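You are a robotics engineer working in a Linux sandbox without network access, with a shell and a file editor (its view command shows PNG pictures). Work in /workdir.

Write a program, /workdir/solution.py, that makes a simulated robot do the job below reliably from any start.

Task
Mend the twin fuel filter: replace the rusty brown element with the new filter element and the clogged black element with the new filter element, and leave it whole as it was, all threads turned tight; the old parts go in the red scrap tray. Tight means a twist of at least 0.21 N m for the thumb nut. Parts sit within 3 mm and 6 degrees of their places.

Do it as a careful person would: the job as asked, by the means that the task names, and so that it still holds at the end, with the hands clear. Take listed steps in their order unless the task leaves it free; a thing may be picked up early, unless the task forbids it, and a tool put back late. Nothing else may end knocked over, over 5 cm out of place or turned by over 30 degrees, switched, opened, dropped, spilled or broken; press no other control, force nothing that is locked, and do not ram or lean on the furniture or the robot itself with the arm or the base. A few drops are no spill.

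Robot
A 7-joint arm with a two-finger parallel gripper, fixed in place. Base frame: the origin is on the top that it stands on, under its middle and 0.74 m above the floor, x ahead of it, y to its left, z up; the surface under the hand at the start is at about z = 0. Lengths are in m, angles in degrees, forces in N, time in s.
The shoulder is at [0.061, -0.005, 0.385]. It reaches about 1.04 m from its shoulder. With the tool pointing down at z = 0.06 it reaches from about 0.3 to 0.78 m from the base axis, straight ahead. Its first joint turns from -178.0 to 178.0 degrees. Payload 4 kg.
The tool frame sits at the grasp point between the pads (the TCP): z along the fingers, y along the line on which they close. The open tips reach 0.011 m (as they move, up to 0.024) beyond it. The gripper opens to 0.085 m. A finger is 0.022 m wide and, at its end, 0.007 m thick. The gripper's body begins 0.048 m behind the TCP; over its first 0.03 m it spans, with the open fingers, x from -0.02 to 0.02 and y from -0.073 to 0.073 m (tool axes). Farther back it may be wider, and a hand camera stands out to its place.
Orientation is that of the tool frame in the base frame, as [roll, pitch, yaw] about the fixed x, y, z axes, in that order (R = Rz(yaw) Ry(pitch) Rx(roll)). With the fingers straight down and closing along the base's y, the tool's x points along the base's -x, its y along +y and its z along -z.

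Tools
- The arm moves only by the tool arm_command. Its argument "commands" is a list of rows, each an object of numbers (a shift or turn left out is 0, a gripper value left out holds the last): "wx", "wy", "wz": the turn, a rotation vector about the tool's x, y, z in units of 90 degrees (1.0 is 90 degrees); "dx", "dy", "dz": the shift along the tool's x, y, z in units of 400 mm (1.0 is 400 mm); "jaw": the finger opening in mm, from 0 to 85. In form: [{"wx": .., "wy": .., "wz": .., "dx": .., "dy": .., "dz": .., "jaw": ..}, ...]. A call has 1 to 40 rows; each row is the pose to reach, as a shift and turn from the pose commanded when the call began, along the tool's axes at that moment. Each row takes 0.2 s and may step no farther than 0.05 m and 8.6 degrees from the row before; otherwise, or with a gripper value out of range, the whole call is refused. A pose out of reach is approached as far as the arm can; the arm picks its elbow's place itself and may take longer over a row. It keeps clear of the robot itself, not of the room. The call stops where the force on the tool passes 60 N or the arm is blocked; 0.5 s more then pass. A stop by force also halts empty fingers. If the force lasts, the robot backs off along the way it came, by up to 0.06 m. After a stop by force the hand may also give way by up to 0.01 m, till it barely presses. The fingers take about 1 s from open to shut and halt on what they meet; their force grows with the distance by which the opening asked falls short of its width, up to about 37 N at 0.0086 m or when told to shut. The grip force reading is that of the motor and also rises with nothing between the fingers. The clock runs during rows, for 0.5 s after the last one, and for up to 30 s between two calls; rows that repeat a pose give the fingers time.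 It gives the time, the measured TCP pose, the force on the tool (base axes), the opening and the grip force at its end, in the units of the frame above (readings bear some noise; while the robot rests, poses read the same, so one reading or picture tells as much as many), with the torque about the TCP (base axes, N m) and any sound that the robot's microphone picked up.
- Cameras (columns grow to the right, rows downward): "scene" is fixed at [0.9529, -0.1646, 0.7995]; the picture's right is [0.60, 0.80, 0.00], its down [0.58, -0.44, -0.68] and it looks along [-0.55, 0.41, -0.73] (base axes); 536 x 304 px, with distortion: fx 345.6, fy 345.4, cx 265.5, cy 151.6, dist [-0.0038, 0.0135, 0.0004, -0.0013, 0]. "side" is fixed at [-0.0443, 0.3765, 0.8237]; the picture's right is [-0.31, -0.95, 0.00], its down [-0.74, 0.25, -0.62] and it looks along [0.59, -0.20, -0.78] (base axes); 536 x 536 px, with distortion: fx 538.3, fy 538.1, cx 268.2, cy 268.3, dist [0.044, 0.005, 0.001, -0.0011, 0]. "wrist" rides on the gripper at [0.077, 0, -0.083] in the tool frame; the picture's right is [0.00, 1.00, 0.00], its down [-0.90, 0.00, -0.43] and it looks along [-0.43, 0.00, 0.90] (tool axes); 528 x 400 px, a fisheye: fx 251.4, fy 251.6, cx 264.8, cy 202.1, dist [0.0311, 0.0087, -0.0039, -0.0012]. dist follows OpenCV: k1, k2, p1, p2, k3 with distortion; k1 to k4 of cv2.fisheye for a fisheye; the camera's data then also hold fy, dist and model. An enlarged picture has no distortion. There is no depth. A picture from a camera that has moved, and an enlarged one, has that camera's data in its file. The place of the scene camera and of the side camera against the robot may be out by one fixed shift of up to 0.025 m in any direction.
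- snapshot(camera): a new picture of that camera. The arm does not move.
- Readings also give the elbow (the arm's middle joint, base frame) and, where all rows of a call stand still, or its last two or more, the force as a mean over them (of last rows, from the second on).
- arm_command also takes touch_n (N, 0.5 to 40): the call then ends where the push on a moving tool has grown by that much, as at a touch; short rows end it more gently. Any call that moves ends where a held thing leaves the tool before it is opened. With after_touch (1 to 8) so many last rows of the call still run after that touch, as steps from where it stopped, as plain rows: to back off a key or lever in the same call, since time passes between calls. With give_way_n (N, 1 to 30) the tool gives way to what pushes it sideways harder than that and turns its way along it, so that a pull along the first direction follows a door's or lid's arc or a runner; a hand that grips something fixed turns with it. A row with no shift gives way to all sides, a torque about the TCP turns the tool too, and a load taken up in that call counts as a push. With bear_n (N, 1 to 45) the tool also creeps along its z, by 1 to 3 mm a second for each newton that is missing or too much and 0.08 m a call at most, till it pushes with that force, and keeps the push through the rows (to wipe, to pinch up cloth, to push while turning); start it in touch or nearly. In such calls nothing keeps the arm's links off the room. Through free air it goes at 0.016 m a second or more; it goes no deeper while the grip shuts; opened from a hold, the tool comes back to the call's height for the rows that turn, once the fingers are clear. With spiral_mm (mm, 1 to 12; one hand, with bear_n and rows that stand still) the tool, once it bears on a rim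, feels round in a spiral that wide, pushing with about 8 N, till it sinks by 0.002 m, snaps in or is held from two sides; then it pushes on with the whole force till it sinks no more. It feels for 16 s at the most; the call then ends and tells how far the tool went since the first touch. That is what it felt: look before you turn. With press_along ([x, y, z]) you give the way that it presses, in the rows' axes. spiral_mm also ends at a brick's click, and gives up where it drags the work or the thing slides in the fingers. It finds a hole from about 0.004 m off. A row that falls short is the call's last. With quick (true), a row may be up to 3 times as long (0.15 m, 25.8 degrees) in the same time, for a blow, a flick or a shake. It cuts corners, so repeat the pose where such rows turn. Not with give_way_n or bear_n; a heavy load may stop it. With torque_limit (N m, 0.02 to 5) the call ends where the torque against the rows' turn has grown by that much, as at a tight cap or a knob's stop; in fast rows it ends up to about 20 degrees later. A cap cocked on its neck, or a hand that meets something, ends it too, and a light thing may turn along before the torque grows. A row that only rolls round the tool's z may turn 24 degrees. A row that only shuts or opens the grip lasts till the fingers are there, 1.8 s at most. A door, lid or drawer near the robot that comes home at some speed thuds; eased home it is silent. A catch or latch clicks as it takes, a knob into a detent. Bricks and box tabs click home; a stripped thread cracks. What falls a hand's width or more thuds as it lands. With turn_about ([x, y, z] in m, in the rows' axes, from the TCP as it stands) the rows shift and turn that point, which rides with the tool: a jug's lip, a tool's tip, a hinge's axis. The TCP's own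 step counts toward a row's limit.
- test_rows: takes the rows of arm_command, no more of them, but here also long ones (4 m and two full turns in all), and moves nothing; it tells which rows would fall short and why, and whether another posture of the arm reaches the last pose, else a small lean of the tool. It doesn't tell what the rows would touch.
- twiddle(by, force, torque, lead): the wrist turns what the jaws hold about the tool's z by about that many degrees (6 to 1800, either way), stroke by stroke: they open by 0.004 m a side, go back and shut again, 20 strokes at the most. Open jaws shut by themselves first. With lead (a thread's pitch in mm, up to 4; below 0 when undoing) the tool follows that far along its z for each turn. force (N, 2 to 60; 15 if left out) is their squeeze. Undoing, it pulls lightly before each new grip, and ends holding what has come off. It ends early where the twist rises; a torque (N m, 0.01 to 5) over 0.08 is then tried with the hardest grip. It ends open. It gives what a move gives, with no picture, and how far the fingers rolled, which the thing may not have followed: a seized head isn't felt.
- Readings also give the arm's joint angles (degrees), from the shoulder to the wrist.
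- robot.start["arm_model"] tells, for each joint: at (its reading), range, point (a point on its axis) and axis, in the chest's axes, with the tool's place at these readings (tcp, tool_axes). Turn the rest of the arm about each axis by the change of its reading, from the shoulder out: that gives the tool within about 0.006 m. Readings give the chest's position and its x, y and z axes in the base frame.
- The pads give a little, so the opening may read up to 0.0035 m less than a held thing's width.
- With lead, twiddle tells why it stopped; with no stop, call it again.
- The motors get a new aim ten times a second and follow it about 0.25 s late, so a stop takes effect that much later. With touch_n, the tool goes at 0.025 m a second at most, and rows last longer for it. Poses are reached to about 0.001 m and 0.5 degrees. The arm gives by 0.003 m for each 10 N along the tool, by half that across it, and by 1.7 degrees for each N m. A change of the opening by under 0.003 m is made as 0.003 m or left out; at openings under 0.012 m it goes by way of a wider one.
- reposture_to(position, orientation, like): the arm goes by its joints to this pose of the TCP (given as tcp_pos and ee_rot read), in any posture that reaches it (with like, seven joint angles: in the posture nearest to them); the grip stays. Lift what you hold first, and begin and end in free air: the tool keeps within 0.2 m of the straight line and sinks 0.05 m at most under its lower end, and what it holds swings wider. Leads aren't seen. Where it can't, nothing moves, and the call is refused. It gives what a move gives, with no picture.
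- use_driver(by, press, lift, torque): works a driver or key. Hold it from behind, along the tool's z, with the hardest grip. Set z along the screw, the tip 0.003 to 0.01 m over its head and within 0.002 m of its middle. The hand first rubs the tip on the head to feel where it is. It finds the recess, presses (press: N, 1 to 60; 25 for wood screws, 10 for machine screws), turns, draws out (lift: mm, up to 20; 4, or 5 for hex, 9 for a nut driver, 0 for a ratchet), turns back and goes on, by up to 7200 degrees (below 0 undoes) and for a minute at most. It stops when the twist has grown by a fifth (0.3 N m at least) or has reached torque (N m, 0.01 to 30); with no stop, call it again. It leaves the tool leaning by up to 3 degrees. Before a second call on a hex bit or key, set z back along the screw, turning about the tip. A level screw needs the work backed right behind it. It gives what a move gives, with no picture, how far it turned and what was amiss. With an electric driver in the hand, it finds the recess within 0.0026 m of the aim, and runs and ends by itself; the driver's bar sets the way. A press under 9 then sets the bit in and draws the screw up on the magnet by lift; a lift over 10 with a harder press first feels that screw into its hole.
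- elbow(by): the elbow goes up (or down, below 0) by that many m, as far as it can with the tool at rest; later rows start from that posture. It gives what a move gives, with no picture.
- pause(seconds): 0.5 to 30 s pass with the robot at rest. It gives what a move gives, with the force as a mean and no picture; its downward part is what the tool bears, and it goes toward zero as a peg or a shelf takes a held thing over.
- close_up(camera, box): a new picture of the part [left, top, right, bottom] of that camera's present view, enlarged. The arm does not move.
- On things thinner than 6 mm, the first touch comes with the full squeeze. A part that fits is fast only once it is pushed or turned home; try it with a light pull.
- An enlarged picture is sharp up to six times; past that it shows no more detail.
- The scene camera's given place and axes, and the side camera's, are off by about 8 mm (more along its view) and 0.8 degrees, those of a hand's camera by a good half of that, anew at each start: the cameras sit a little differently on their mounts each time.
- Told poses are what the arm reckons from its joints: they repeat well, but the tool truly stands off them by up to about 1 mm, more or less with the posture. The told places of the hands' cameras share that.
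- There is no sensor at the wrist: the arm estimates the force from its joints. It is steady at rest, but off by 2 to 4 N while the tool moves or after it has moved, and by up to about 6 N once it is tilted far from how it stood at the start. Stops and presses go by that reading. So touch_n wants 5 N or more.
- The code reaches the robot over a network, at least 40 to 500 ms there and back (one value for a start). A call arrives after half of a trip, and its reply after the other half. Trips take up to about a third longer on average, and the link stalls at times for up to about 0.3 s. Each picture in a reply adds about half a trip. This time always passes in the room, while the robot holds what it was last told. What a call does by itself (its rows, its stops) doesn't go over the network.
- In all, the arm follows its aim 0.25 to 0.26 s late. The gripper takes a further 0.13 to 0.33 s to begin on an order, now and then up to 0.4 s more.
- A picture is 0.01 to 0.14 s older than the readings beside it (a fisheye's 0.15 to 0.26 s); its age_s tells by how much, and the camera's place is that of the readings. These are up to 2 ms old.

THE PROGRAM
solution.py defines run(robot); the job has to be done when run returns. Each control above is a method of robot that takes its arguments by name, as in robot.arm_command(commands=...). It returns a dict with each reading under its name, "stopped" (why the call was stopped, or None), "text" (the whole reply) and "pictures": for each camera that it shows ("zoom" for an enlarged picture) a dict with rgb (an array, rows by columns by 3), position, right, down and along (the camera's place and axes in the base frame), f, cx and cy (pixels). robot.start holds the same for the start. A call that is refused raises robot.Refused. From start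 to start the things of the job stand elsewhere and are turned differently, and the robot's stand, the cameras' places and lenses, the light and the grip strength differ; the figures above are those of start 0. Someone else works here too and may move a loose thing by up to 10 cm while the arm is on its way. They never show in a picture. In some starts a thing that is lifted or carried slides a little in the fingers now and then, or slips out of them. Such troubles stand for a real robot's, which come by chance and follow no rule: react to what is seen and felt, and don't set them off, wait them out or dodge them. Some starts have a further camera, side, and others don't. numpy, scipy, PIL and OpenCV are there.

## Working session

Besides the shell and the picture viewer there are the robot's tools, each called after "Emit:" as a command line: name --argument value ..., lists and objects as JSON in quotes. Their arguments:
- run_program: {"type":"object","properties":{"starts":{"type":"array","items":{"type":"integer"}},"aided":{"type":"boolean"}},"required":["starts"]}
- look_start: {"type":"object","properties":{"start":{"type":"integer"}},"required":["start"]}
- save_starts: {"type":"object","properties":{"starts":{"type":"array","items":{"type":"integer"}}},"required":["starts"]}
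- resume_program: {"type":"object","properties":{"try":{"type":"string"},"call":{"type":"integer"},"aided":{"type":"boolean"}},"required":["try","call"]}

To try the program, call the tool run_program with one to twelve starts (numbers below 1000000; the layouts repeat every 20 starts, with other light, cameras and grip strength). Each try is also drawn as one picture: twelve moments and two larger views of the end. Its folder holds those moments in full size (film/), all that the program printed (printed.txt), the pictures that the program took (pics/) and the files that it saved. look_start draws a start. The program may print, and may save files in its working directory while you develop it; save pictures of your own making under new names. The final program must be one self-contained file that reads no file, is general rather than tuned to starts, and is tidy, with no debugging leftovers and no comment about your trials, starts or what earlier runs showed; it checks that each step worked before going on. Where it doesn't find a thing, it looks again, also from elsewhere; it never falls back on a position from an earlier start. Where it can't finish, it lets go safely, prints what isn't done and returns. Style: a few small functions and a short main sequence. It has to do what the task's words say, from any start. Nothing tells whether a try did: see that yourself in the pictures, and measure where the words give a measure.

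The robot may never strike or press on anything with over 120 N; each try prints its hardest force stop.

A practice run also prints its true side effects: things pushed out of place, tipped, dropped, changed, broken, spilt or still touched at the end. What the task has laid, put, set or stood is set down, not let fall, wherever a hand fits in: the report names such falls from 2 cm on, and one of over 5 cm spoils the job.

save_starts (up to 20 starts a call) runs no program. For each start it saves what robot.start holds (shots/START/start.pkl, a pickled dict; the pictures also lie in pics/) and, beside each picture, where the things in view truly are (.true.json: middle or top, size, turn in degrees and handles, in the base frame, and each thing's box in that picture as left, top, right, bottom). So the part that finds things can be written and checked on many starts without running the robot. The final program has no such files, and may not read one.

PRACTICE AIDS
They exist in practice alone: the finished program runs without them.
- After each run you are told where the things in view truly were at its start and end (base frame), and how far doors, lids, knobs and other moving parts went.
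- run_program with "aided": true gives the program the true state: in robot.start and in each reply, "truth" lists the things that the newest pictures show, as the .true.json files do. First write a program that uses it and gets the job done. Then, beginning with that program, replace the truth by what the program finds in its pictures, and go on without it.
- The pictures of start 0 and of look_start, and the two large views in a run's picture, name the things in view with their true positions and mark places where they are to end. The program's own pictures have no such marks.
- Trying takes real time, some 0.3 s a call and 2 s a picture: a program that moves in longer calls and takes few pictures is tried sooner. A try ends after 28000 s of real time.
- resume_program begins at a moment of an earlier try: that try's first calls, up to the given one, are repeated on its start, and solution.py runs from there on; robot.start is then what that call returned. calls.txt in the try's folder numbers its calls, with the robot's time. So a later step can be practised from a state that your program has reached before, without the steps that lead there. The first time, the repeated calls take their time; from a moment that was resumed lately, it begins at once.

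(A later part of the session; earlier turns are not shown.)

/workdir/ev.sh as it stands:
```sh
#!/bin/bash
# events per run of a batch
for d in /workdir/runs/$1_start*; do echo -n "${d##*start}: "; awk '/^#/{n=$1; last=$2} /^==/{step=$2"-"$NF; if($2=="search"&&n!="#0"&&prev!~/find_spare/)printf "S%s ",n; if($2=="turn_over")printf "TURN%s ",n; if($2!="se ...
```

```bash
cd /workdir && ls && cat build.sh && timeout 100 ./ev.sh 027 | head -100
```

```text
__pycache__
an.py
build.sh
dev2.py
devlib.py
devtail.py
ds.py
e1.py
e2.py
e3.py
e4.py
e5.py
ed.py
ev.sh
exp_full_aided.py
fin.py
last.sh
lg.sh
meas.py
meas2.py
meas3.py
mont.py
mounts.pkl
my
near.py
pics
pv.py
rec.sh
replay.py
runs
rv.py
shots
slid.py
sm.sh
solution.py
solution_023.py
solution_026.py
solution_027.py
src
src_bak_a
src_bak_b
src_bak_c
src_bak_d
st.py
start0
t1.py
t10.py
t11.py
t12.py
t13.py
t14.py
t15.py
t16.py
t17.py
t18.py
t19.py
t2.py
t20.py
t23.py
t27.py
t28.py
t29.py
t3.py
t30.py
t31.py
t32.py
t33.py
t4.py
t5.py
t6.py
t7.py
t8.py
t9.py
tq.py
tw.py
vt.py
x_drop.py
x_loop.py
x_notight.py
x_short.py
#!/bin/bash
# build.sh [final] [extra files]
cd /workdir
if [ "$1" = final ]; then cat src/*.py > solution.py; else cat src/*.py devtail.py "$@" > solution.py; fi
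python -c "import solution" && wc -l solution.py
61: [#181 scrap-element send<go<travel: Slip DEV DROP] S#188 [#322 fit-bowl send<go<travel: Slip DEV DROP] S#324 [#503 fit-bowl look_at<inspect<confirm: Astray the first bowl is not to be seen] 
63: [#185 scrap-element send<go<travel: Slip DEV DROP] S#192 face face [#329 fit-bowl send<go<travel: Slip DEV DROP] S#331 TURN#337 face face face face TURN#356 face face face face [#529 fit-nut send<go<travel: Slip DEV DROP] S#531 TURN#564 
64: [#181 scrap-element send<go<travel: Slip DEV DROP] S#188 [#323 fit-bowl send<go<travel: Slip DEV DROP] S#325 [#485 fit-nut send<go<travel: Slip DEV DROP] S#487 
66: [#180 scrap-element send<go<travel: Slip DEV DROP] S#187 S#273 [#328 fit-bowl send<go<travel: Slip DEV DROP] S#330 face face face face face face [#526 fit-bowl look_at<inspect<confirm: Astray the first bowl is not to be seen] 
67: [#185 scrap-element send<go<travel: Slip DEV DROP] S#192 [#327 fit-bowl send<go<travel: Slip DEV DROP] S#329 TURN#375 TURN#389 face face face [#588 fit-nut send<go<travel: Slip DEV DROP] S#590 
72: [#185 scrap-element send<go<travel: Slip DEV DROP] S#192 [#328 fit-bowl send<go<travel: Slip DEV DROP] S#330 DRAW#404 [#404 draw_out-bowl look_at<inspect<confirm: Astray the hand has no room at the first bowl] 
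76: [#68 take_off-nut send<go: slipped] S#70 [#181 take_off-bowl send<go<travel: Slip DEV DROP] S#188 TURN#263 TURN#279 face face face face S#300 [#337 scrap-element send<go: slipped] face face [#415 fit-bowl send<go<travel: Slip DEV DROP] S#417 TURN#423 TURN#437 TURN#451 [#457 turn_over-bowl send<go: slipped] S#459 TURN#465 face face face face [#659 fit-nut send<go<travel: Slip DEV DROP] S#661 [#828 fit-nut look_at<inspect<confirm: Astray the second thumb nut is not to be seen] 
88: [#181 scrap-element send<go<travel: Slip DEV DROP] S#188 face face [#309 fit-element send<go<travel: Slip DEV DROP] S#311 face face face face [#444 fit-element look_at<inspect<confirm: Astray the second new element is not to be se] 
```

```bash
cd /workdir && wc -l src/*.py && cat src/a_geometry.py src/b_parts.py
```

```text
  233 src/a_geometry.py
   65 src/b_parts.py
  216 src/c_vision.py
  188 src/d_arm.py
  327 src/e_bench.py
  368 src/f_job.py
 1397 total
"""Renew both elements of a twin fuel filter.

The filter is taken apart from the top (thumb nuts, clamp bar, bowls, old elements) and built up
again with the new elements. Parts are located by fitting their outlines to pictures of the wrist
camera, whose mounting is first calibrated on the filter itself. Lengths are in m, angles in degrees.
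"""
import contextlib
import itertools
from dataclasses import dataclass, replace

import cv2
import numpy as np
from scipy.ndimage import maximum_filter1d
from scipy.spatial.transform import Rotation

MM = 0.001
UP = np.array([0.0, 0.0, 1.0])


class Trouble(Exception):
    """A step did not work and cannot be put right."""


class Astray(Trouble):
    """A part is out of sight, or lies where the hand has no room."""


class Slip(Trouble):
    """A part is not, or no longer, between the fingers."""


# ---------------------------------------------------------------- geometry

def norm(v):
    return np.sqrt(np.einsum("...i,...i", v, v))


def unit(v):
    return v / np.maximum(norm(v), 1e-12)[..., None]


def wrap(angle):
    return (angle + 180) % 360 - 180


def at_height(p, z):
    return np.array([p[0], p[1], z])


def apart(a, b):
    """The level distance between two poses."""
    return norm((a.p - b.p)[:2])


def bearing(v):
    return np.degrees(np.arctan2(v[1], v[0]))


def angle_between(a, b):
    return np.degrees(np.arccos(np.clip(unit(a) @ unit(b), -1, 1)))


def turn(axis, angle):
    return Rotation.from_euler(axis, angle, degrees=True).as_matrix()


def rotation(vector):
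    return Rotation.from_rotvec(vector).as_matrix()


def rotation_vector(matrix):
    return Rotation.from_matrix(matrix).as_rotvec()


def swing(a, b):
    """The smallest rotation that takes direction a to direction b."""
    return Rotation.align_vectors([b], [a])[0].as_matrix()


def is_near(a, b, angle):
    """Whether two poses stand over about the same spot and differ by less than that angle."""
    return apart(a, b) < 0.015 and np.degrees(norm(rotation_vector(a.R.T @ b.R))) < angle


def circle(radius, centre, count):
    """Points and tangents of a level circle."""
    a = (np.arange(count) + 0.5) * 2 * np.pi / count
    out = np.c_[np.cos(a), np.sin(a), 0 * a]
    return centre + radius * out, np.cross(UP, out)


def line(a, b, count):
    """Points and tangents of a straight edge."""
    share = (np.arange(count)[:, None] + 0.5) / count
    return a + share * (b - a), np.tile(unit(b - a), (count, 1))


def joined(curves):
    return tuple(np.concatenate(column) for column in zip(*curves))


class Round:
    """A turned shape about its middle. `profile` runs from foot to top and `rings` are the circles
    that show as edges, both as (radius, height over the foot) in mm."""

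    def __init__(self, profile, rings):
        self.height = profile[-1][1] * MM
        self.profile = np.array(profile) * MM - [0, self.height / 2]
        self.radius = self.profile[:, 0].max()
        self.width = 2 * self.radius
        self.rings = joined([circle(r * MM, (h * MM - self.height / 2) * UP, int(24 + r)) for r, h in rings])
        self.bends = [circle(r, h * UP, int(24 + r / MM)) for r, h in self.profile]
        self.corners = joined(self.bends)[0][::3]
        self.walls = joined([line(a, b, int(min(norm(b - a) / MM, 14)))
                             for a, b in zip(self.profile, self.profile[1:]) if b[1] - a[1] > MM])

    def distance(self, points):
        side = norm(points[..., :2]) - np.interp(points[..., 2], self.profile[:, 1], self.profile[:, 0])
        return np.maximum(side, np.abs(points[..., 2]) - self.height / 2)

    def edges(self, eye):
        """The rings, and the silhouette along walls and round bends as it is seen from `eye`."""
        curves, (on, along) = [self.rings], self.walls
        cosine = (on[:, 0] + along[:, 0] / along[:, 1] * (eye[2] - on[:, 1])) / max(norm(eye[:2]), 1e-6)
        on, along, cosine = (x[np.abs(cosine) < 1] for x in (on, along, cosine))
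        for side in (-1, 1):
            a = np.radians(bearing(eye)) + side * np.arccos(cosine)
            out = np.c_[np.cos(a), np.sin(a), 0 * a]
            curves.append((on[:, :1] * out + on[:, 1:] * UP, along[:, :1] * out + along[:, 1:] * UP))
        slopes = np.diff(self.profile, axis=0)
        for (points, tangents), below, above in zip(self.bends[1:], slopes, slopes[1:]):
            sight = np.c_[points[:, 2] - eye[2], ((eye - points) * np.cross(tangents, UP)).sum(axis=1)]
            grazed = (sight @ below) * (sight @ above) < 0
            curves.append((points[grazed], tangents[grazed]))
        return joined(curves)


class Block:
    """A box about its middle. Its `size`, upright `holes` as (x, radius) and, if it is hollow, its `wall` are in mm."""

    def __init__(self, size, holes=(), wall=0):
        self.half = np.array(size) * MM / 2
        self.radius, self.width, self.height = norm(self.half[:2]), 2 * self.half[1], 2 * self.half[2]
        self.corners = np.array(list(itertools.product((-1, 1), repeat=3))) * self.half
        self.holes, self.wall = holes, wall

    def distance(self, points):
        beyond = np.abs(points) - self.half
        return norm(np.maximum(beyond, 0)) + np.minimum(beyond.max(axis=-1), 0)

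    def edges(self, eye):
        level = [(a, b) for a, b in itertools.combinations(self.corners, 2) if a[2] == b[2] and (a != b).sum() == 1]
        inset = 1 - self.wall * MM * (1 - UP) / self.half
        level += [(a * inset, b * inset) for a, b in level if self.wall and a[2] > 0]
        curves = [line(a, b, int(np.clip(norm(b - a) / (2.5 * MM), 4, 30))) for a, b in level]
        return joined(curves + [circle(r * MM, np.array([x * MM, 0, self.half[2]]), 24) for x, r in self.holes])


class Wall(Block):
    """A thin box with corners all along it, since a finger can straddle it anywhere between its ends."""

    def __init__(self, size):
        super().__init__(size)
        ticks = [np.linspace(-1, 1, int(length / 6) + 2) for length in size[:2]]
        self.corners = np.array(list(itertools.product(*ticks, (-1, 1)))) * self.half


@dataclass(eq=False)
class Pose:
    """A place and its axes in the base frame."""
    p: np.ndarray
    R: np.ndarray

    def point(self, local):
        return self.p + np.asarray(local) @ self.R.T

    def local(self, points):
        return (points - self.p) @ self.R

    def moved(self, shift, turned=np.eye(3), about=None):
        about = self.p if about is None else about
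        return replace(self, p=about + shift + turned @ (self.p - about), R=turned @ self.R)

    def carried(self, start, end):
        """This pose after riding along with something that goes from `start` to `end`."""
        return self.moved(end.p - start.p, end.R @ start.R.T, start.p)

    @property
    def axis(self):
        return self.R[:, 2]

    @property
    def tilt(self):
        return angle_between(self.axis, UP)

    @property
    def yaw(self):
        return bearing(self.R[:, 0])


@dataclass(eq=False)
class Body(Pose):
    """A shape with the pose of its middle."""
    shape: object

    def distance(self, points):
        return self.shape.distance(self.local(points))

    @property
    def quarters(self):
        """By how many quarter turns it is tipped: 0 upright, 1 on its side, 2 upside down."""
        return round(self.tilt / 90)

    def beside(self, p):
        """How far to the side of the body a point lies."""
        return self.distance(at_height(p, self.p[2]))

    @property
    def corners(self):
        return self.point(self.shape.corners)

    @property
    def foot(self):
        return self.corners[:, 2].min()

    @property
    def top(self):
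        return self.corners[:, 2].max()

    @property
    def size(self):
        """The radius of a ball round it."""
        return np.hypot(self.shape.radius, self.shape.height / 2)


# ---------------------------------------------------------------- shapes of the things and of the hand

CAN = [(28, 0), (28, 4), (27.7, 4.2), (27.7, 46), (28, 46.2), (28, 51), (22.8, 51.2), (22.8, 58.3), (21.2, 60)]
CAN_RINGS = [(5.1, 60), (9, 60), (19.3, 60), (22.8, 58.3), (28, 51), (28, 46.4), (28, 0.6), (5.1, 0)]
OLD_ELEMENT = Round(CAN, CAN_RINGS)
NEW_ELEMENT = Round(CAN, CAN_RINGS + [(27.7, 37.7), (27.7, 11.4)])
BOWL = Round([(28.2, 0), (28.2, 4), (27.5, 4.2), (27.5, 25), (26.7, 28.8), (24.6, 32.1), (21.3, 34.2), (17.5, 35)],
             [(4.65, 35), (28.2, 4), (28.2, 0), (22.8, 0)])
NUT = Round([(9.8, 0), (9.8, 4.7), (13.7, 4.8), (14.4, 5.6), (14.4, 15.9), (13.7, 16.9)],
            [(4.25, 0), (9.8, 0), (9.8, 4.7), (13.7, 4.8), (14.4, 5.6), (14.4, 16), (13.7, 16.9), (4.25, 16.9)])
BAR = Block((123.6, 25.6, 7.6), holes=[(-46, 4.8), (46, 4.8)])
STUD = Round([(4, 0), (4, 88), (4, 111.5), (2.8, 113)], [(2.8, 113)])
SEAT = Round([(31.2, 0), (31.2, 14)], [(24.15, 14), (28.75, 14)])
PLATE, HOUSING = Block((210, 104, 6)), Block((150, 70, 30))
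UNIONS, BRACKET = Block((200, 16, 22)), Wall((160, 6, 40))
BOARD, MAT, TRAY = Block((760, 270, 12)), Block((235, 150, 2)), Block((190, 125, 28), wall=3)
ROBOT_FOOT = Body(np.array([-0.07, 0, 0.06]), np.eye(3), Block((400, 440, 120)))
STUDS_AT, STUD_TOP = (-0.046, 0.046), 0.177


def placed(frame, shape, x, y, z):
    """A body at (x, y) along a level frame's axes and with its middle at height z."""
    return Body(at_height(frame.point([x, y, 0]), z), frame.R, shape)


def board_bodies(frame):
    """The plate, tray, board and mat as they are laid out round the filter."""
    return [placed(frame, PLATE, 0, 0, 0.015), placed(frame, TRAY, 0.245, 0.075, 0.026),
            placed(frame, BOARD, 0, 0.04, 0.006), placed(frame, MAT, -0.2525, -0.01, 0.013)]


def head_bodies(plate):
    """The sharp-edged pieces of the filter's head."""
    return [plate, *(placed(plate, shape, x, 0, z) for x in STUDS_AT for shape, z in ((SEAT, 0.057), (STUD, 0.1205)))]


def casting_bodies(plate):
    return [placed(plate, HOUSING, 0, 0.009, 0.035), placed(plate, UNIONS, 0, 0, 0.031),
            placed(plate, BRACKET, 0, 0.034, 0.038)]


def tray_walls(tray):
    """The tray's walls, thickened by what its place may be out."""
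    long, short = Wall((190, 6, 28)), Wall((6, 125, 28))
    return [placed(tray, shape, side * x, side * y, tray.p[2])
            for shape, x, y in ((long, 0, 0.061), (short, 0.0935, 0)) for side in (-1, 1)]


def tip_reach(width):
    """How far the finger tips stand beyond the TCP at this opening."""
    return np.sqrt(0.05715 ** 2 - (width / 2 - 0.0052) ** 2) - 0.0321


def hand_bodies(tool, width):
    """Boxes round the camera, wrist, palm, pads and links."""
    gap, tip = width / 2 / MM, tip_reach(width) / MM
    boxes = [(30, 112, -40, 40, -135, -75), (-42, 42, -45, 45, -250, -78), (-20, 20, -64, 64, -78, -48)]
    for side in (-1, 1):
        boxes += [(-11, 11, side * gap, side * (gap + 7), tip - 38, tip),
                  (-9, 9, side * (gap + 7), side * (gap + 16), tip - 45, tip - 5),
                  (-20, 20, side * (gap + 2), side * (gap + 31), -50, tip - 38)]
    limits = np.reshape(boxes, (-1, 3, 2))
    return [Body(tool.point(box.mean(axis=1) * MM), tool.R, Block(np.ptp(box, axis=1))) for box in limits]
```

```bash
cd /workdir && cat src/c_vision.py src/d_arm.py
```

```text
# ---------------------------------------------------------------- finding shapes in pictures

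FAINT_EDGE = 0.025
REACHES = (8, 8, 6, 4, 3, 2, 2)
WIDE_REACHES = (14, 12, 10, *REACHES)


def sample(image, pixels):
    """Bilinear values of an image at an array of pixels; zero outside of it."""
    if pixels.size == 0:
        return np.zeros(pixels.shape[:-1] + image.shape[2:])
    grid = pixels.reshape(len(pixels), -1, 2).astype(np.float32)
    return cv2.remap(image, grid, None, cv2.INTER_LINEAR).reshape(pixels.shape[:-1] + image.shape[2:])


def edge_tensor(rgb, blur):
    """Products (xx, xy, yy) of the gradient of log brightness, summed over the colours."""
    level = np.log(cv2.GaussianBlur(rgb, (0, 0), blur) + 20)
    gx, gy = cv2.Sobel(level, -1, 1, 0, scale=0.125), cv2.Sobel(level, -1, 0, 1, scale=0.125)
    return np.dstack([(gx * gx).sum(2), (gx * gy).sum(2), (gy * gy).sum(2)])


def even_weights(points, spread):
    """Weights, 1 on average, that make a stretch of outline count the same however many points crowd on it."""
    weights = 1 / np.exp(-0.5 * (norm(points[:, None] - points) / spread) ** 2).sum(axis=1)
    return weights * len(weights) / max(weights.sum(), 1e-9)


def visible_edges(eye, bodies, others=()):
    """Points and tangents of the bodies' edges that neither they nor `others` cover."""
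    curves = [(body, *body.shape.edges(body.local(eye))) for body in bodies]
    points, tangents = joined([(body.point(on), along @ body.R.T) for body, on, along in curves])
    sights = unit(eye - points)
    rays = points[:, None] + sights[:, None] * np.r_[0.8, 1.5, 3, 5, 8:170:6][:, None] * MM
    seen = np.ones(len(points), bool)
    for body in (*bodies, *others):
        offsets = body.p - points
        near = seen & (norm(offsets) ** 2 - np.maximum((offsets * sights).sum(axis=1), 0) ** 2 < body.size ** 2)
        if near.any():
            seen[near] = body.distance(rays[near]).min(axis=1) > -0.2 * MM
    return points[seen], tangents[seen]


class View:
    """A picture of the wrist camera, taken with the tool at the pose `tool`."""

    def __init__(self, picture, tool):
        self.rgb = np.asarray(picture["rgb"], np.float32)
        self.camera = Pose(np.array(picture["position"]), np.array([picture[k] for k in ("right", "down", "along")]).T)
        self.f, self.centre = picture["f"], np.array([picture["cx"], picture["cy"]])
        self.fisheye = picture["dist"] if picture.get("model") == "fisheye" else None
        self.tool = tool
        self.tensor = edge_tensor(self.rgb, 1.0)
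        self.clear = np.ones(self.rgb.shape[:2], np.float32)

    def correct(self, mount):
        """Shift and turn the camera by a mounting error, given in the tool's axes."""
        self.camera = self.camera.moved(self.tool.R @ mount[:3], rotation(self.tool.R @ mount[3:]))

    def pixels(self, seen):
        """The pixels of points that are given in the camera's axes."""
        if self.fisheye is None:
            return self.centre + self.f * seen[..., :2] / np.maximum(seen[..., 2:], 0.005)
        angle = np.arctan2(norm(seen[..., :2]), seen[..., 2])[..., None]
        return self.centre + self.f * unit(seen[..., :2]) * angle * np.polyval([*self.fisheye[::-1], 1], angle ** 2)

    def project(self, points):
        return self.pixels(self.camera.local(points))

    def pixel_size(self, point):
        return norm(point - self.camera.p) / self.f

    def shows(self, points):
        return sample(self.clear, self.project(points)) > 0.99

    def hide(self, bodies):
        """Leave out what these bodies cover."""
        for body in bodies:
            if self.camera.local(body.p)[2] > 0.02:
                cv2.fillConvexPoly(self.clear, cv2.convexHull(self.project(body.corners).astype(np.int32)), 0)

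    def outline(self, bodies, others=()):
        """Points, pixels and picture normals of the bodies' edges, as far as the picture shows them."""
        points, tangents = visible_edges(self.camera.p, bodies, others)
        points, tangents = (x[self.shows(points)] for x in (points, tangents))
        pixels = self.project(points)
        along = unit(self.project(points + 0.1 * MM * tangents) - pixels)
        return points, pixels, np.c_[-along[:, 1], along[:, 0]]

    def nearest_edges(self, pixels, normals, reach):
        """For each pixel, the offset along its normal to the likeliest edge, and that edge's quality."""
        offsets = np.arange(-np.ceil(reach) - 1, np.ceil(reach) + 2)
        xx, xy, yy = np.moveaxis(sample(self.tensor, pixels[:, None] + offsets[:, None] * normals[:, None]), 2, 0)
        nx, ny = normals[:, :1], normals[:, 1:]
        power = np.maximum(xx * nx * nx + 2 * xy * nx * ny + yy * ny * ny, 0)
        quality = (power / (power + 6 * (xx + yy - power) + FAINT_EDGE ** 2))[:, 1:-1]
        before, here, after = np.sqrt(power[:, :-2]), np.sqrt(power[:, 1:-1]), np.sqrt(power[:, 2:])
        quality = quality * ((here >= before) & (here > after))
        nearness = np.exp(-0.7 * (offsets[1:-1] / reach) ** 2)
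        best = np.arange(len(pixels)), np.argmax(quality * here ** 0.25 * nearness, axis=1)
        bend = np.maximum(2 * here - before - after, 1e-9)
        return offsets[1:-1][best[1]] + np.clip((after - before)[best] / bend[best] / 2, -0.5, 0.5), quality[best]

    def match(self, bodies, others=()):
        """The share of the bodies' outline that the picture confirms.

        A short outline proves less, and so do edges that all run the same way."""
        _, pixels, normals = self.outline(bodies, others)
        scale = self.pixel_size(bodies[0].p)
        slack = max(0.8, 0.35 * MM / scale)
        offsets, quality = self.nearest_edges(pixels, normals, 2 * slack)
        ways = circle(1, 0 * UP, 16)[0][:8, :2]
        weights = 2 * (ways @ normals.T) ** 2 * even_weights(pixels * scale, bodies[0].size / 15)
        shares = (weights @ (quality * np.exp(-0.5 * (offsets / slack) ** 2)) + 15) / (weights.sum(axis=1) + 75)
        return min(np.average(shares, weights=weights.sum(axis=1) + 75), 2 * shares.min())

    def scan(self, guesses, span, cell):
        """Slide each guess, a list of bodies, by up to `span` either way, square to the tool's axis.

        The picture is rectified to a grid of `cell`. Gives each guess's score and its best place."""
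        eye = Pose(self.camera.p, swing(UP, -self.tool.axis))
        centre, outlines = eye.local(guesses[0][0].p), []
        for bodies in guesses:
            points, tangents = visible_edges(eye.p, bodies)
            on, ahead = (p[:, :2] * centre[2] / np.minimum(p[:, 2:], -0.03) - centre[:2]
                         for p in (eye.local(points), eye.local(points + MM * tangents)))
            outlines.append((on, unit(ahead - on)))
        half, free = int(max(np.abs(on).max() for on, _ in outlines) / cell) + 1, int(np.ceil(span / cell))
        ticks = np.arange(-half - free, half + free + 1) * cell
        grid = eye.point(centre + np.stack(np.broadcast_arrays(ticks, ticks[:, None], 0), axis=-1))
        xx, xy, yy = cv2.split(edge_tensor(sample(self.rgb, self.project(grid)), 1.1))
        clear = cv2.erode(self.shows(grid).astype(np.float32), np.ones((5, 5)))
        directions = np.dstack([xx - yy, 2 * xy]) * (clear / (xx + yy + (2 * FAINT_EDGE) ** 2))[..., None]
        found = []
        for bodies, (on, along) in zip(guesses, outlines):
            template, (x, y) = np.zeros((2 * half + 1, 2 * half + 1, 2), np.float32), along.T
            weights = even_weights(on, bodies[0].size / 15)[:, None] / len(on)
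            np.add.at(template, tuple(np.rint(on.T[::-1] / cell).astype(int) + half), weights * np.c_[y * y - x * x, -2 * x * y])
            _, score, _, spot = cv2.minMaxLoc(cv2.matchTemplate(directions, template, cv2.TM_CCORR))
            shift = eye.R[:, :2] @ (np.array(spot) - free) * cell * eye.local(bodies[0].p)[2] / centre[2]
            found.append((score, [body.moved(shift) for body in bodies]))
        return found


def ranked(scored):
    return sorted(scored, key=lambda entry: -entry[0])


def leeway(shift, turned, axes=np.eye(3)):
    """The weight of a pose guess that is good to `shift` mm along and `turned` degrees about some axes."""
    spread = np.r_[np.array(shift) * MM, np.radians(turned)]
    both = np.kron(np.eye(2), axes)
    return both @ np.diag(spread ** -2.0) @ both.T


def edge_equations(view, bodies, others, reach):
    """Weighted linear equations, in pixels, for a small motion of the bodies and of the camera's mount."""
    points, pixels, normals = view.outline(bodies, others)
    offsets, quality = view.nearest_edges(pixels, normals, reach)
    nudged = view.project(points[:, None] + 0.1 * MM * np.eye(3)) - pixels[:, None]
    slope = (nudged * normals[:, None]).sum(axis=2) / (0.1 * MM)
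    rows = np.c_[slope, np.cross(points - bodies[0].p, slope),
                 -slope @ view.tool.R, np.cross(slope, points - view.camera.p) @ view.tool.R]
    weight = np.sqrt(quality / (1 + (2.5 * offsets / reach) ** 2)) / reach
    return rows * weight[:, None], offsets * weight


def fit(views, bodies, prior, others=(), reaches=REACHES, mount_prior=None):
    """Move the bodies, as one, until their outlines lie on the pictures' edges.

    With `mount_prior` the views' camera mounting is adjusted too. Gives the bodies and that adjustment."""
    size = 6 if mount_prior is None else 12
    weight, total = np.zeros((size, size)), np.zeros(size)
    weight[:6, :6] = prior
    if mount_prior is not None:
        weight[6:, 6:] = mount_prior
    for reach in reaches:
        rows, offsets = joined([edge_equations(view, bodies, others, reach) for view in views])
        rows = rows[:, :size]
        step = np.linalg.solve(rows.T @ rows + weight, rows.T @ offsets - weight @ total)
        total += step
        bodies = [body.moved(step[:3], rotation(step[3:6]), bodies[0].p) for body in bodies]
        if mount_prior is not None:
            for view in views:
                view.correct(step[6:])
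    return bodies, total[6:]


def best_fit(view, starts, prior, others=(), reaches=REACHES):
    """Fit each of the starts, a list of bodies, and give the best as (match, bodies)."""
    fits = [fit([view], bodies, prior, others, reaches)[0] for bodies in starts]
    return ranked((view.match(bodies, others), bodies) for bodies in fits)[0]


def recognise(view, guesses, span, prior, others=()):
    """The best match of a single body within `span` of any of the guesses, as (match, body).

    The body keeps the axis of a guess unless another one matches clearly better."""
    def fitted(start, weight=prior):
        bodies = fit([view], [start], weight, others)[0]
        return view.match(bodies, others), bodies[0]

    cell = max(guesses[0].shape.radius / 35, 0.5 * MM, view.pixel_size(guesses[0].p))
    found = [bodies[0] for _, bodies in ranked(view.scan([[guess] for guess in guesses], span, cell))]
    starts = [guesses[0], *found[:5]]
    for quarters in range(3):
        starts += [body for body in found[5:] if body.quarters == quarters][:3]
    body = ranked(map(fitted, starts))[0][1]
    nearby = [body.moved(view.camera.R @ shift * MM, rotation(np.radians(pitch) * view.tool.R[:, 1]))
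              for shift in ([0, 0, 0], [0, -1, 0], [0, 1, 0], [0, 0, -4], [0, 0, 4]) for pitch in (0, -4, 4)]
    match, body = ranked(map(fitted, nearby))[0]
    axis = min((guess.axis for guess in guesses), key=lambda axis: angle_between(axis, body.axis))
    plain = fitted(body.moved(0, swing(body.axis, axis)), prior + leeway([99] * 3, [0.01, 0.01, 99], swing(UP, axis)))
    return plain if plain[0] > match - 0.06 else (match, body)


# ---------------------------------------------------------------- the arm and its camera

SHOULDER = np.array([0.06, 0.0, 0.385])
TRAVEL_HEIGHT = 0.275
ROLL_RANGE = 145
HAND_LENGTH, WIDE_OPEN = 0.31, 0.085
WRIST_NEAREST, WRIST_EASIEST, WRIST_FARTHEST = 0.235, 0.53, 0.732


def azimuth(p):
    return bearing(p - SHOULDER)


def hand_down(p, roll=0):
    """The tool pointing down at p; with no roll its camera is on the side away from the robot."""
    return Pose(p, turn("xyz", [180, 0, azimuth(p) + roll]))


def arm_coordinates(pose):
    """Reach, azimuth, height, roll and lean (about the tool's x and y) of a tool pose."""
    upright = swing(pose.axis, -UP) @ pose.R
    roll, lean = wrap(bearing(upright[:, 0]) - azimuth(pose.p)), np.degrees(rotation_vector(upright.T @ pose.R))
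    return np.r_[norm((pose.p - SHOULDER)[:2]), azimuth(pose.p), pose.p[2], roll, lean[:2]]


def pose_at(reach, direction, height, roll, *lean):
    pose = hand_down(at_height(SHOULDER, height) + reach * turn("z", direction)[:, 0], roll)
    return replace(pose, R=pose.R @ rotation(np.radians([*lean, 0])))


def roll_of(pose):
    return arm_coordinates(pose)[3]


def wrist_of(pose):
    return pose.p - HAND_LENGTH * pose.axis - SHOULDER


def reachable(pose):
    wrist = wrist_of(pose)
    return norm(wrist[:2]) > WRIST_NEAREST and norm(wrist) < WRIST_FARTHEST and abs(roll_of(pose)) < ROLL_RANGE


def raised(pose, height):
    """The pose at another height, drawn into the ring that the arm reaches there."""
    pose = replace(pose, p=at_height(pose.p, height))
    wrist = wrist_of(pose)
    reach = np.clip(norm(wrist[:2]), WRIST_NEAREST + 0.025, np.sqrt((WRIST_FARTHEST - 0.012) ** 2 - wrist[2] ** 2))
    return pose.moved(at_height(wrist, 0) * (reach / norm(wrist[:2]) - 1))


def path_through(poses, stride=0.047):
    """Steps from the first pose through the others, on arcs round the robot and without winding up the wrist."""
    marks, path = [arm_coordinates(pose) for pose in poses], []
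    for start, end in zip(marks, marks[1:]):
        reach, direction, height, roll, *lean = end - start
        length = norm(np.array([reach, np.radians(direction) * max(start[0], end[0]), height]))
        count = int(max(length / stride, norm(np.array([direction + roll, *lean])) / 7.2)) + 1
        path += [pose_at(*mark) for mark in np.linspace(start, end, count + 1)[1:]]
    return path


class Arm:
    """Moves the tool between poses of the base frame and takes pictures with the wrist camera."""

    def __init__(self, robot):
        self.robot = robot
        self.read(robot.start)
        self.lens = View(robot.start["pictures"]["wrist"], self.pose)
        self.mount = np.zeros(6)

    def read(self, reply):
        self.pose = Pose(np.array(reply["tcp_pos"]), turn("xyz", reply["ee_rot"]))
        self.width, self.squeeze, self.twist = reply["width"], reply["finger_force"], reply["torque"][2]
        self.joints = np.array(reply["joint angles"])
        self.fell_short = "out of reach" in reply["text"]

    @property
    def wound_up(self):
        return self.joints[5] < -25 or (np.abs(self.joints[2::2]) > [105, 105, 170]).any()

    def holds(self, shape):
        return self.squeeze > 5 and -0.004 < self.width - shape.width < 0.002

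    def send(self, steps, jaw=None, **limits):
        """Run steps (shift and rotation vector in the tool's axes). Tells whether one of the limits ended them."""
        keys, units = ("dx", "dy", "dz", "wx", "wy", "wz"), np.repeat([0.4, np.pi / 2], 3)
        fingers = {} if jaw is None else {"jaw": float(jaw / MM)}
        reply = self.robot.arm_command(commands=[dict(zip(keys, (step / units).tolist()), **fingers) for step in steps],
                                       **limits)
        self.read(reply)
        stopped = reply["stopped"] or ""
        if "left the tool" in stopped:
            raise Slip("a part slipped from the fingers")
        if stopped and not limits:
            raise Trouble(f"the arm was stopped: {stopped}")
        return bool(stopped)

    def go(self, *poses, jaw=None, stride=0.047, **limits):
        path = path_through([self.pose, *poses], stride)
        for first in range(0, len(path), 40):
            stopped = self.send([np.r_[self.pose.local(pose.p), rotation_vector(self.pose.R.T @ pose.R)]
                                 for pose in path[first:first + 40]], jaw, **limits)
            if stopped or self.fell_short:
                break
        return stopped

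    def travel(self, pose, jaw=None, way=()):
        """Go to the pose by the given way or over the top of everything, and unwind the arm if need be."""
        def over_the_top():
            return [raised(end, max(end.p[2], TRAVEL_HEIGHT)) for end in (self.pose, pose)]

        if is_near(pose, self.pose, 9):
            self.go(pose, jaw=jaw)
            return
        if not self.wound_up:
            self.go(*(way or over_the_top()), pose, jaw=jaw)
        if self.wound_up or self.fell_short:
            self.go(raised(self.pose, 0.33))
            with contextlib.suppress(self.robot.Refused):
                self.face(azimuth(pose.p))
            self.go(*over_the_top(), pose, jaw=jaw)

    def settle(self, pose):
        """Go to the pose and take out what the arm misses it by."""
        for _ in range(3):
            self.go(pose)
            if apart(pose, self.pose) < 0.4 * MM:
                break

    def touch(self, pose, force=6):
        """Go slowly toward the pose; tells whether something was met on the way."""
        return self.go(pose, touch_n=force)

    def bear(self, shifts, force, **options):
        """Run level shifts while pressing down with this force."""
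        steps = np.c_[shifts @ self.pose.R, 0 * shifts]
        self.send(steps, bear_n=force, press_along=(-UP @ self.pose.R).tolist(), **options)

    def grip(self, opening):
        self.send([np.zeros(6)], opening)

    def roll(self, angle, lead=0.0, **limits):
        """Turn clockwise about the tool's axis, advancing by `lead` for each turn."""
        end = np.array([0, 0, lead * angle / 360, 0, 0, np.radians(angle)])
        return self.send(np.linspace(0 * end, end, int(abs(angle) / 23.5) + 2)[1:], **limits)

    def tool_at(self, joints):
        """The tool's pose at these joint angles."""
        model = self.robot.start["arm_model"]
        pose = Pose(np.array(model["tcp"]), np.transpose(model["tool_axes"]))
        for point, axis, angle in reversed(list(zip(model["point"], model["axis"], joints - model["at"]))):
            pose = pose.moved(0, rotation(np.radians(angle) * np.array(axis)), np.array(point))
        return pose.moved(np.array(self.robot.start["chest position"]))

    def face(self, direction):
        """Go by the joints, in stages, to a high pose in that direction with the elbow up and the wrist unwound."""
        posture = np.array([direction, 20, 0, 85, 0, 75, 0])
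        for joints in np.linspace(self.joints, posture, int(np.abs(posture - self.joints).max() / 45) + 2)[1:]:
            pose = self.tool_at(joints)
            angles = Rotation.from_matrix(pose.R).as_euler("xyz", degrees=True)
            self.read(self.robot.reposture_to(position=pose.p.tolist(), orientation=angles.tolist(), like=joints.tolist()))

    def view(self, reply, camera):
        view = View(reply["pictures"][camera], self.pose)
        view.correct(self.mount)
        view.hide(hand_bodies(self.pose, self.width)[2:])
        return view

    def look_around(self):
        return self.view(self.robot.snapshot(camera="wrist"), "wrist")

    def look_at(self, point, radius):
        """An enlarged picture of what lies within `radius` of the point."""
        seen = self.lens.camera.local(self.lens.tool.point(self.pose.local(point) - self.mount[:3]))
        size = np.array(self.lens.clear.shape[::-1])
        half = min(self.lens.f * np.arctan(radius / norm(seen)), size.min() / 2)
        middle = np.clip(self.lens.pixels(seen), half, size - half)
        box = np.r_[middle - half, middle + half].astype(int).tolist()
        return self.view(self.robot.close_up(camera="wrist", box=box), "zoom")

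    def overlook(self, point, radius, roll, jaw=None):
        """Go high above the point and look down at it aslant."""
        pose = hand_down(point, roll)
        self.travel(raised(pose.moved(0.04 * pose.R[:, 0]), 0.3), jaw)
        return self.look_at(point, radius)
```

```bash
cd /workdir && cat src/e_bench.py
```

```text
# ---------------------------------------------------------------- what is where

SEEN, CERTAIN = 0.36, 0.46
ON_LEVEL = leeway([9, 9, 0.01], [0.001, 0.001, 3])
LOOSE = leeway([9, 9, 4], [8, 8, 8])


@dataclass(eq=False)
class Part:
    """A part, its place (x along the filter, z of its middle) when fitted, and where it was seen last."""
    name: str
    shape: object
    x: float
    z: float
    body: Body = None

    @property
    def opening(self):
        return self.shape.width + 0.018

    @property
    def hold(self):
        """The opening that holds the part without squeezing it hard."""
        return self.shape.width - 0.0045


def resting(shape, p, level, yaw=0, propped=False):
    """The ways in which a part may lie at p on a surface of height `level`, also propped on something if asked."""
    if shape is BAR:
        tilts = [(0, 0), (25, 0), (-25, 0), (0, 20), (0, -20)][:5 if propped else 1]
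        turns = [turn("xyz", [*tilt, yaw + a]) for tilt in tilts for a in range(-90, 90, 5)]
    else:
        turns = [turn("yz", [tilt, yaw + a]) for tilt in (0, 20, 90, 180, 42, 65, 115, 160)[:8 if propped else 4]
                 for a in np.linspace(0, 360, int(1.5 + 23 * np.sin(np.radians(tilt))), endpoint=False)]
    bodies = [Body(p, axes, shape) for axes in turns]
    return [body.moved((level - body.foot) * UP) for body in bodies]


def laid(body, p):
    """The body on a level surface at p: upright, on its side or upside down, whichever is nearest."""
    body = body.moved(p - body.p, swing(body.axis, (UP, at_height(body.axis, 0), -UP)[body.quarters]))
    return body.moved((p[2] - body.foot) * UP)


def tipped(body, tool):
    """The body on the table after a quarter turn about the line on which the fingers close."""
    return laid(body.moved(0, rotation(np.pi / 2 * tool.R[:, 1])), at_height(body.p, 0))


def spun(body, step=15):
    return [body.moved(0, turn("z", a)) for a in range(0, 360, step)]


def nudged(bodies):
    """The bodies as they are, and shifted a little to each side."""
    shifts = np.array([[0, 0, 0], [4, 0, 0], [-4, 0, 0], [0, 4, 0], [0, -4, 0]]) * MM @ bodies[0].R.T
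    return [[body.moved(shift) for body in bodies] for shift in shifts]


def is_red(view, body):
    red, green, blue = sample(view.rgb, view.project(body.point(circle(0.04, 0 * UP, 24)[0]))).T
    return np.mean(red > 1.4 * np.maximum(green, blue) + 5) > 0.4


def grips(body, leans=(0, -25, 25, 40)):
    """Tool poses in which the fingers close across the body's width."""
    shape, up = body.shape, body.axis * np.sign(body.axis[2])
    if shape is BAR:
        headings = body.yaw + np.array([0, 180])
    elif body.quarters == 1:
        headings, up = bearing(body.axis) + np.array([0, 180]), UP
    else:
        headings = azimuth(body.p) + np.arange(-135, 136, 15)
    bite = -0.21 * shape.width
    if shape in (OLD_ELEMENT, NEW_ELEMENT) and body.quarters == 0:
        # Only a leaning hand can take an element well below its rim and still let the stud pass the palm.
        bite, leans = 0.004, [lean for lean in leans if lean]
    foot = ((body.corners - body.p) @ up).min()
    for heading, lean in itertools.product(headings, leans):
        axes = swing(UP, up) @ turn("xyz", [180, 0, heading]) @ turn("y", lean)
        tips = body.p + up * max(bite, foot + 0.001 + 0.011 * abs(np.sin(np.radians(lean))))
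        yield Pose(tips - tip_reach(shape.width) * axes[:, 2], axes)


def backed_off(pose):
    return pose.moved(-0.06 * pose.axis)


def gaps(movers, shifts, bodies):
    """How much room each of the bodies (rows) leaves the movers at each of the shifts (columns)."""
    def gap(body):
        around = body.corners[:, None] - shifts
        return np.concatenate([body.distance(corners), *(mover.distance(around) for mover in movers)]).min(axis=0)

    corners = np.concatenate([mover.corners for mover in movers])[:, None] + shifts
    return np.array([gap(body) for body in bodies])


class Bench:
    """Keeps track of the filter, the tray and the parts, and looks for them with the wrist camera."""

    def __init__(self, arm, parts):
        self.arm, self.parts = arm, parts
        self.plate = self.tray = self.board = None
        self.failures = []

    def seat(self, part):
        return placed(self.plate, part.shape, part.x, 0, part.z)

    def on_stud(self, part):
        return part.body is not None and apart(part.body, self.seat(part)) < 0.008 and part.body.tilt < 20

    def mounted(self, but=None):
        return [part for part in self.parts if part is not but and self.on_stud(part)]

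    def others(self, part):
        return [other.body for other in self.parts if other is not part and other.body is not None]

    def neighbours(self, part, p, distance):
        """What stands on the table within that distance of p, besides the part itself."""
        fixed = [*head_bodies(self.plate), *casting_bodies(self.plate), self.tray, self.board, ROBOT_FOOT]
        return [body for body in fixed + self.others(part) if body.beside(p) < distance]

    def obstacles(self, part, p):
        """What a hand at p has to mind, including a slope for the leaflet that stands behind the board."""
        behind = self.board.point([0, max(0.245, self.board.local(p)[1] + 0.1), 0.13])
        leaflet = Body(behind, self.board.R @ turn("x", -30), Block((900, 10, 320)))
        return [body for body in self.neighbours(part, p, 0.2) if body is not self.tray] + [*tray_walls(self.tray), leaflet]

    def spots(self, places):
        """Points on the board or on the table beside it, given in the board's frame."""
        points = [self.board.point([x, y, 0]) for x, y in places]
        return [at_height(p, self.board.top if self.board.distance(p) < 0 else 0) for p in points]

    def room(self, part, pose, shut=False):
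        """How much room things leave the hand at this pose; none if the arm cannot get there."""
        if not (reachable(pose) and reachable(backed_off(pose))):
            return np.array([-1.0])
        approach = np.linspace(0, backed_off(pose).p - pose.p, 3)
        return gaps(hand_bodies(pose, 0 if shut else part.opening), approach, self.obstacles(part, pose.p)).min(axis=1)

    def roomiest(self, part, poses, roll=0, shut=False):
        """Of some tool poses, one with room for the hand, if any: upright, near the roll, and not failed before."""
        def strain_of(pose):
            failures = sum(is_near(pose, failed, 25) for failed in self.failures)
            stretch = abs(norm(wrist_of(pose)[:2]) - WRIST_EASIEST)
            at_hand = is_near(backed_off(pose), self.arm.pose, 7)
            return 8 * (180 - pose.tilt) + abs(roll_of(pose) - roll) / 9 + 200 * (stretch + failures) - 20 * at_hand

        best, least = None, np.inf
        for strain, pose in sorted(((strain_of(pose), pose) for pose in poses), key=lambda entry: entry[0]):
            if strain < least:
                room = self.room(part, pose, shut) / MM
                cost = strain + np.sum(np.maximum(10 - room, 0) ** 2 + 500 * (room < -1))
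                if cost < least and room.min() > -3:
                    best, least = pose, cost
        return best

    def find_filter(self):
        """Find the board by its layout, looking from one side after another, then measure the filter on it."""
        for direction in (0, 40, -40, 80, -80, 0):
            view = self.arm.look_around()
            layouts = [board_bodies(Pose(self.arm.pose.p, turn("z", yaw))) for yaw in np.arange(0, 360, 1.5)]
            found = ranked(entry for entry in view.scan(layouts, 0.5, 5 * MM) if is_red(view, entry[1][1]))
            if found and found[0][0] > 0.3:
                self.plate = found[0][1][0]
                self.arm.face(azimuth(self.plate.p))
                if self.calibrate():
                    return
            self.arm.face(direction)
        raise Trouble("the filter is not to be seen")

    def calibrate(self):
        """Measure the whole filter and the camera's mounting together, from three sides."""
        views, stack = [], [part for part in self.parts if part.shape is not NEW_ELEMENT]
        for roll, aside, height in ((70, -0.07, 0.25), (70, 0.07, 0.24), (-25, 0, 0.25), (-115, -0.07, 0.24), (-115, 0.07, 0.25)):
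            pose = hand_down(at_height(self.plate.p, height), roll)
            self.arm.go(pose.moved(aside * pose.R[:, 1]), jaw=WIDE_OPEN)
            views.append(self.arm.look_at(at_height(self.plate.p, 0.14), 0.1))
        top = [self.seat(part) for part in stack if part.shape is not OLD_ELEMENT]
        guesses = [[body.moved(rise * MM * UP) for body in top] for rise in range(-24, 25, 3)]
        shifts = np.concatenate([ranked(view.scan(guesses, 0.04, 1.2 * MM))[0][1][0].p - top[0].p for view in views])
        rough = np.linalg.lstsq(np.vstack([np.c_[np.eye(3, 2), -view.tool.R] for view in views]), shifts, rcond=None)[0]
        self.plate, mount = self.plate.moved(np.r_[rough[:2], 0]), np.r_[rough[2:], 0, 0, 0]
        for view in views:
            view.correct(mount)
        bodies, fine = fit(views, head_bodies(self.plate) + [self.seat(part) for part in stack], ON_LEVEL,
                           casting_bodies(self.plate), WIDE_REACHES, leeway([4] * 3, [0.5] * 3))
        if np.mean([view.match(bodies, casting_bodies(bodies[0])) for view in views]) < 0.33:
            return False
        self.arm.mount = mount + fine
        self.plate, self.tray, self.board, _ = board_bodies(bodies[0])
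        for part in stack:
            part.body = self.seat(part)
        return True

    def find_flat(self, body, name):
        """Find the plate or the tray near where it was."""
        guesses = [[body.moved(0, turn("z", a))] for a in range(-44, 45, 2)]
        for roll in (0, -70, 70):
            view = self.arm.overlook(body.p, 0.21, roll)
            match, found = best_fit(view, nudged(ranked(view.scan(guesses, 0.13, 2.5 * MM))[0][1]), ON_LEVEL)
            if match > 0.3:
                return found[0]
        raise Trouble(f"the {name} is not to be seen")

    def shift_filter(self, plate, but):
        for part in self.mounted(but):
            part.body = part.body.carried(self.plate, plate)
        self.plate = plate

    def follow_filter(self, part):
        """Measure the filter again, as it creeps under the work, from where the hand is over the part's stud."""
        view = self.arm.look_at(at_height(self.seat(part).p, 0.13), 0.11)
        bodies = head_bodies(self.plate) + [self.seat(other) for other in self.mounted(part)]
        others = casting_bodies(self.plate) + [part.body]
        match, bodies = best_fit(view, nudged(bodies), ON_LEVEL, others, WIDE_REACHES)
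        if match > 0.32:
            self.shift_filter(bodies[0], part)
        return match > 0.32

    def follow_tray(self, part):
        """Measure the tray again, as it is loose, and whatever lies in it besides the part."""
        contents = [other for other in self.parts if other.body in self.others(part) and self.tray.beside(other.body.p) < 0]
        self.tray = self.find_flat(self.tray, "scrap tray")
        for other in contents:
            match, body = self.inspect(other, other.body)
            if match < CERTAIN or apart(body, other.body) > 0.006:
                self.locate(other)

    def credit(self, part, body):
        """How far a sighting is believed: not at all if it is sunk in something, and less so among the pictures
        of the leaflet behind the board or where the hand has gone in vain."""
        solids = [solid for solid in self.neighbours(part, body.p, 0.1) if solid.shape not in (TRAY, STUD)]
        clearance = min([body.p[2], *(solid.distance(body.p) for solid in solids)])
        if clearance < min(part.shape.width, part.shape.height) / 2 - 0.012:
            return 0
        doubts = sum(apart(body, failed) < 0.02 for failed in self.failures) + (self.board.local(body.p)[1] > 0.21)
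        return 0.88 ** doubts

    def inspect(self, part, guess):
        """Look closely for the part about the guess, from where the hand is. Gives (match, body)."""
        view = self.arm.look_at(guess.p, guess.size + 0.025)
        guesses = [guess.moved(rise * MM * UP) for rise in (0, -8, 8, 17, 26)]
        guesses += resting(part.shape, guess.p, guess.foot, guess.yaw, propped=True)
        taller = [body for body in self.neighbours(part, guess.p, 0.1) if body.top > guess.p[2] and body is not self.tray]
        match, body = recognise(view, guesses, 0.02, LOOSE, taller)
        return match * self.credit(part, body), body

    def likeliest(self, part, found, count, tried=()):
        """The most credible of some scored bodies, not at the same spot and rather not at one already tried."""
        def worth(score, body):
            return score * self.credit(part, body) * 0.85 ** sum(apart(body, other) < 0.02 for other in tried)

        chosen = []
        for score, body in ranked((worth(*entry), entry[1]) for entry in found):
            if score > 0.27 and all(apart(body, other) > 0.02 for _, other in chosen):
                chosen.append((score, body))
        return chosen[:count]

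    def candidates(self, part, centre, roll, tried):
        """What may be the part in an overview of the area about `centre`, on top of things or on the table."""
        def sightings(tiles, level):
            for tile in tiles:
                guesses = [[body] for body in resting(part.shape, tile, level)]
                score, (body,) = ranked(view.scan(guesses, 0.033, max(part.shape.radius / 25, MM)))[0]
                yield score, body

        view, on_top = self.arm.overlook(at_height(centre, 0.03), 0.2, roll, WIDE_OPEN), []
        tiles = [centre + [x, y, 0] for x, y in itertools.product(np.linspace(-0.15, 0.15, 6), repeat=2)]
        for thing in sorted(self.neighbours(part, centre, 0.3), key=lambda body: -body.top):
            if thing.shape not in (BOARD, TRAY, PLATE):
                found = sightings([tile for tile in tiles if thing.beside(tile) < 0.03], thing.top)
                on_top += [(score, body) for score, body in found if thing.beside(body.p) < 0.3 * part.shape.radius]
                view.hide([thing])
        found = self.likeliest(part, sightings(tiles, 0.008), 3, tried) + self.likeliest(part, on_top, 2, tried)
        return [body for _, body in ranked(found)]

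    def search(self, part, near):
        """Sightings of the part near a place and then all over the table, each area seen from two sides.

        Doubtful ones are left till last."""
        self.arm.go(raised(self.arm.pose, 0.3))
        areas = [self.board.point([x, y, 0]) for x in (-0.33, -0.11, 0.12, 0.36) for y in (0.13, -0.1, -0.3)]
        tried, doubtful = [], []
        for centre, roll in itertools.product(sorted([near] + areas, key=lambda p: norm(p - near)), (-70, 70)):
            for guess in self.candidates(part, centre, roll, tried):
                tried.append(guess)
                match, body = self.inspect(part, guess)
                if match > CERTAIN:
                    yield body
                    break
                if match > SEEN:
                    doubtful.append((match, body))
        yield from (body for _, body in self.likeliest(part, doubtful, 5))

    def confirm(self, part, guess, rough=False):
        """Bring the open hand over the guess and measure the part there. Tells whether it is there.

        If it is seen off the guess, it is looked at again; it must then match well unless the guess is rough."""
        for _ in range(3):
            grip = self.roomiest(part, grips(guess))
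            self.arm.travel(backed_off(grip) if grip else raised(hand_down(guess.p), 0.22), part.opening)
            match, body = self.inspect(part, guess)
            agrees = apart(body, guess) < 0.005 and abs(body.tilt - guess.tilt) < 10
            if match < (SEEN if grip and (agrees or rough) else CERTAIN - 0.02):
                return False
            if agrees:
                break
            guess = body
        part.body = body
        return True

    def locate(self, part):
        """Measure the part from close by, searching for it if it is gone."""
        if part.body and self.confirm(part, part.body):
            return
        if self.on_stud(part):
            if not self.follow_filter(part):
                self.shift_filter(self.find_flat(self.plate, "filter"), part)
            if self.confirm(part, self.seat(part)):
                return
        part.body = None
        if not any(self.confirm(part, guess, rough=True) for guess in self.search(part, self.arm.pose.p)):
            raise Astray(f"the {part.name} is not to be seen")
```

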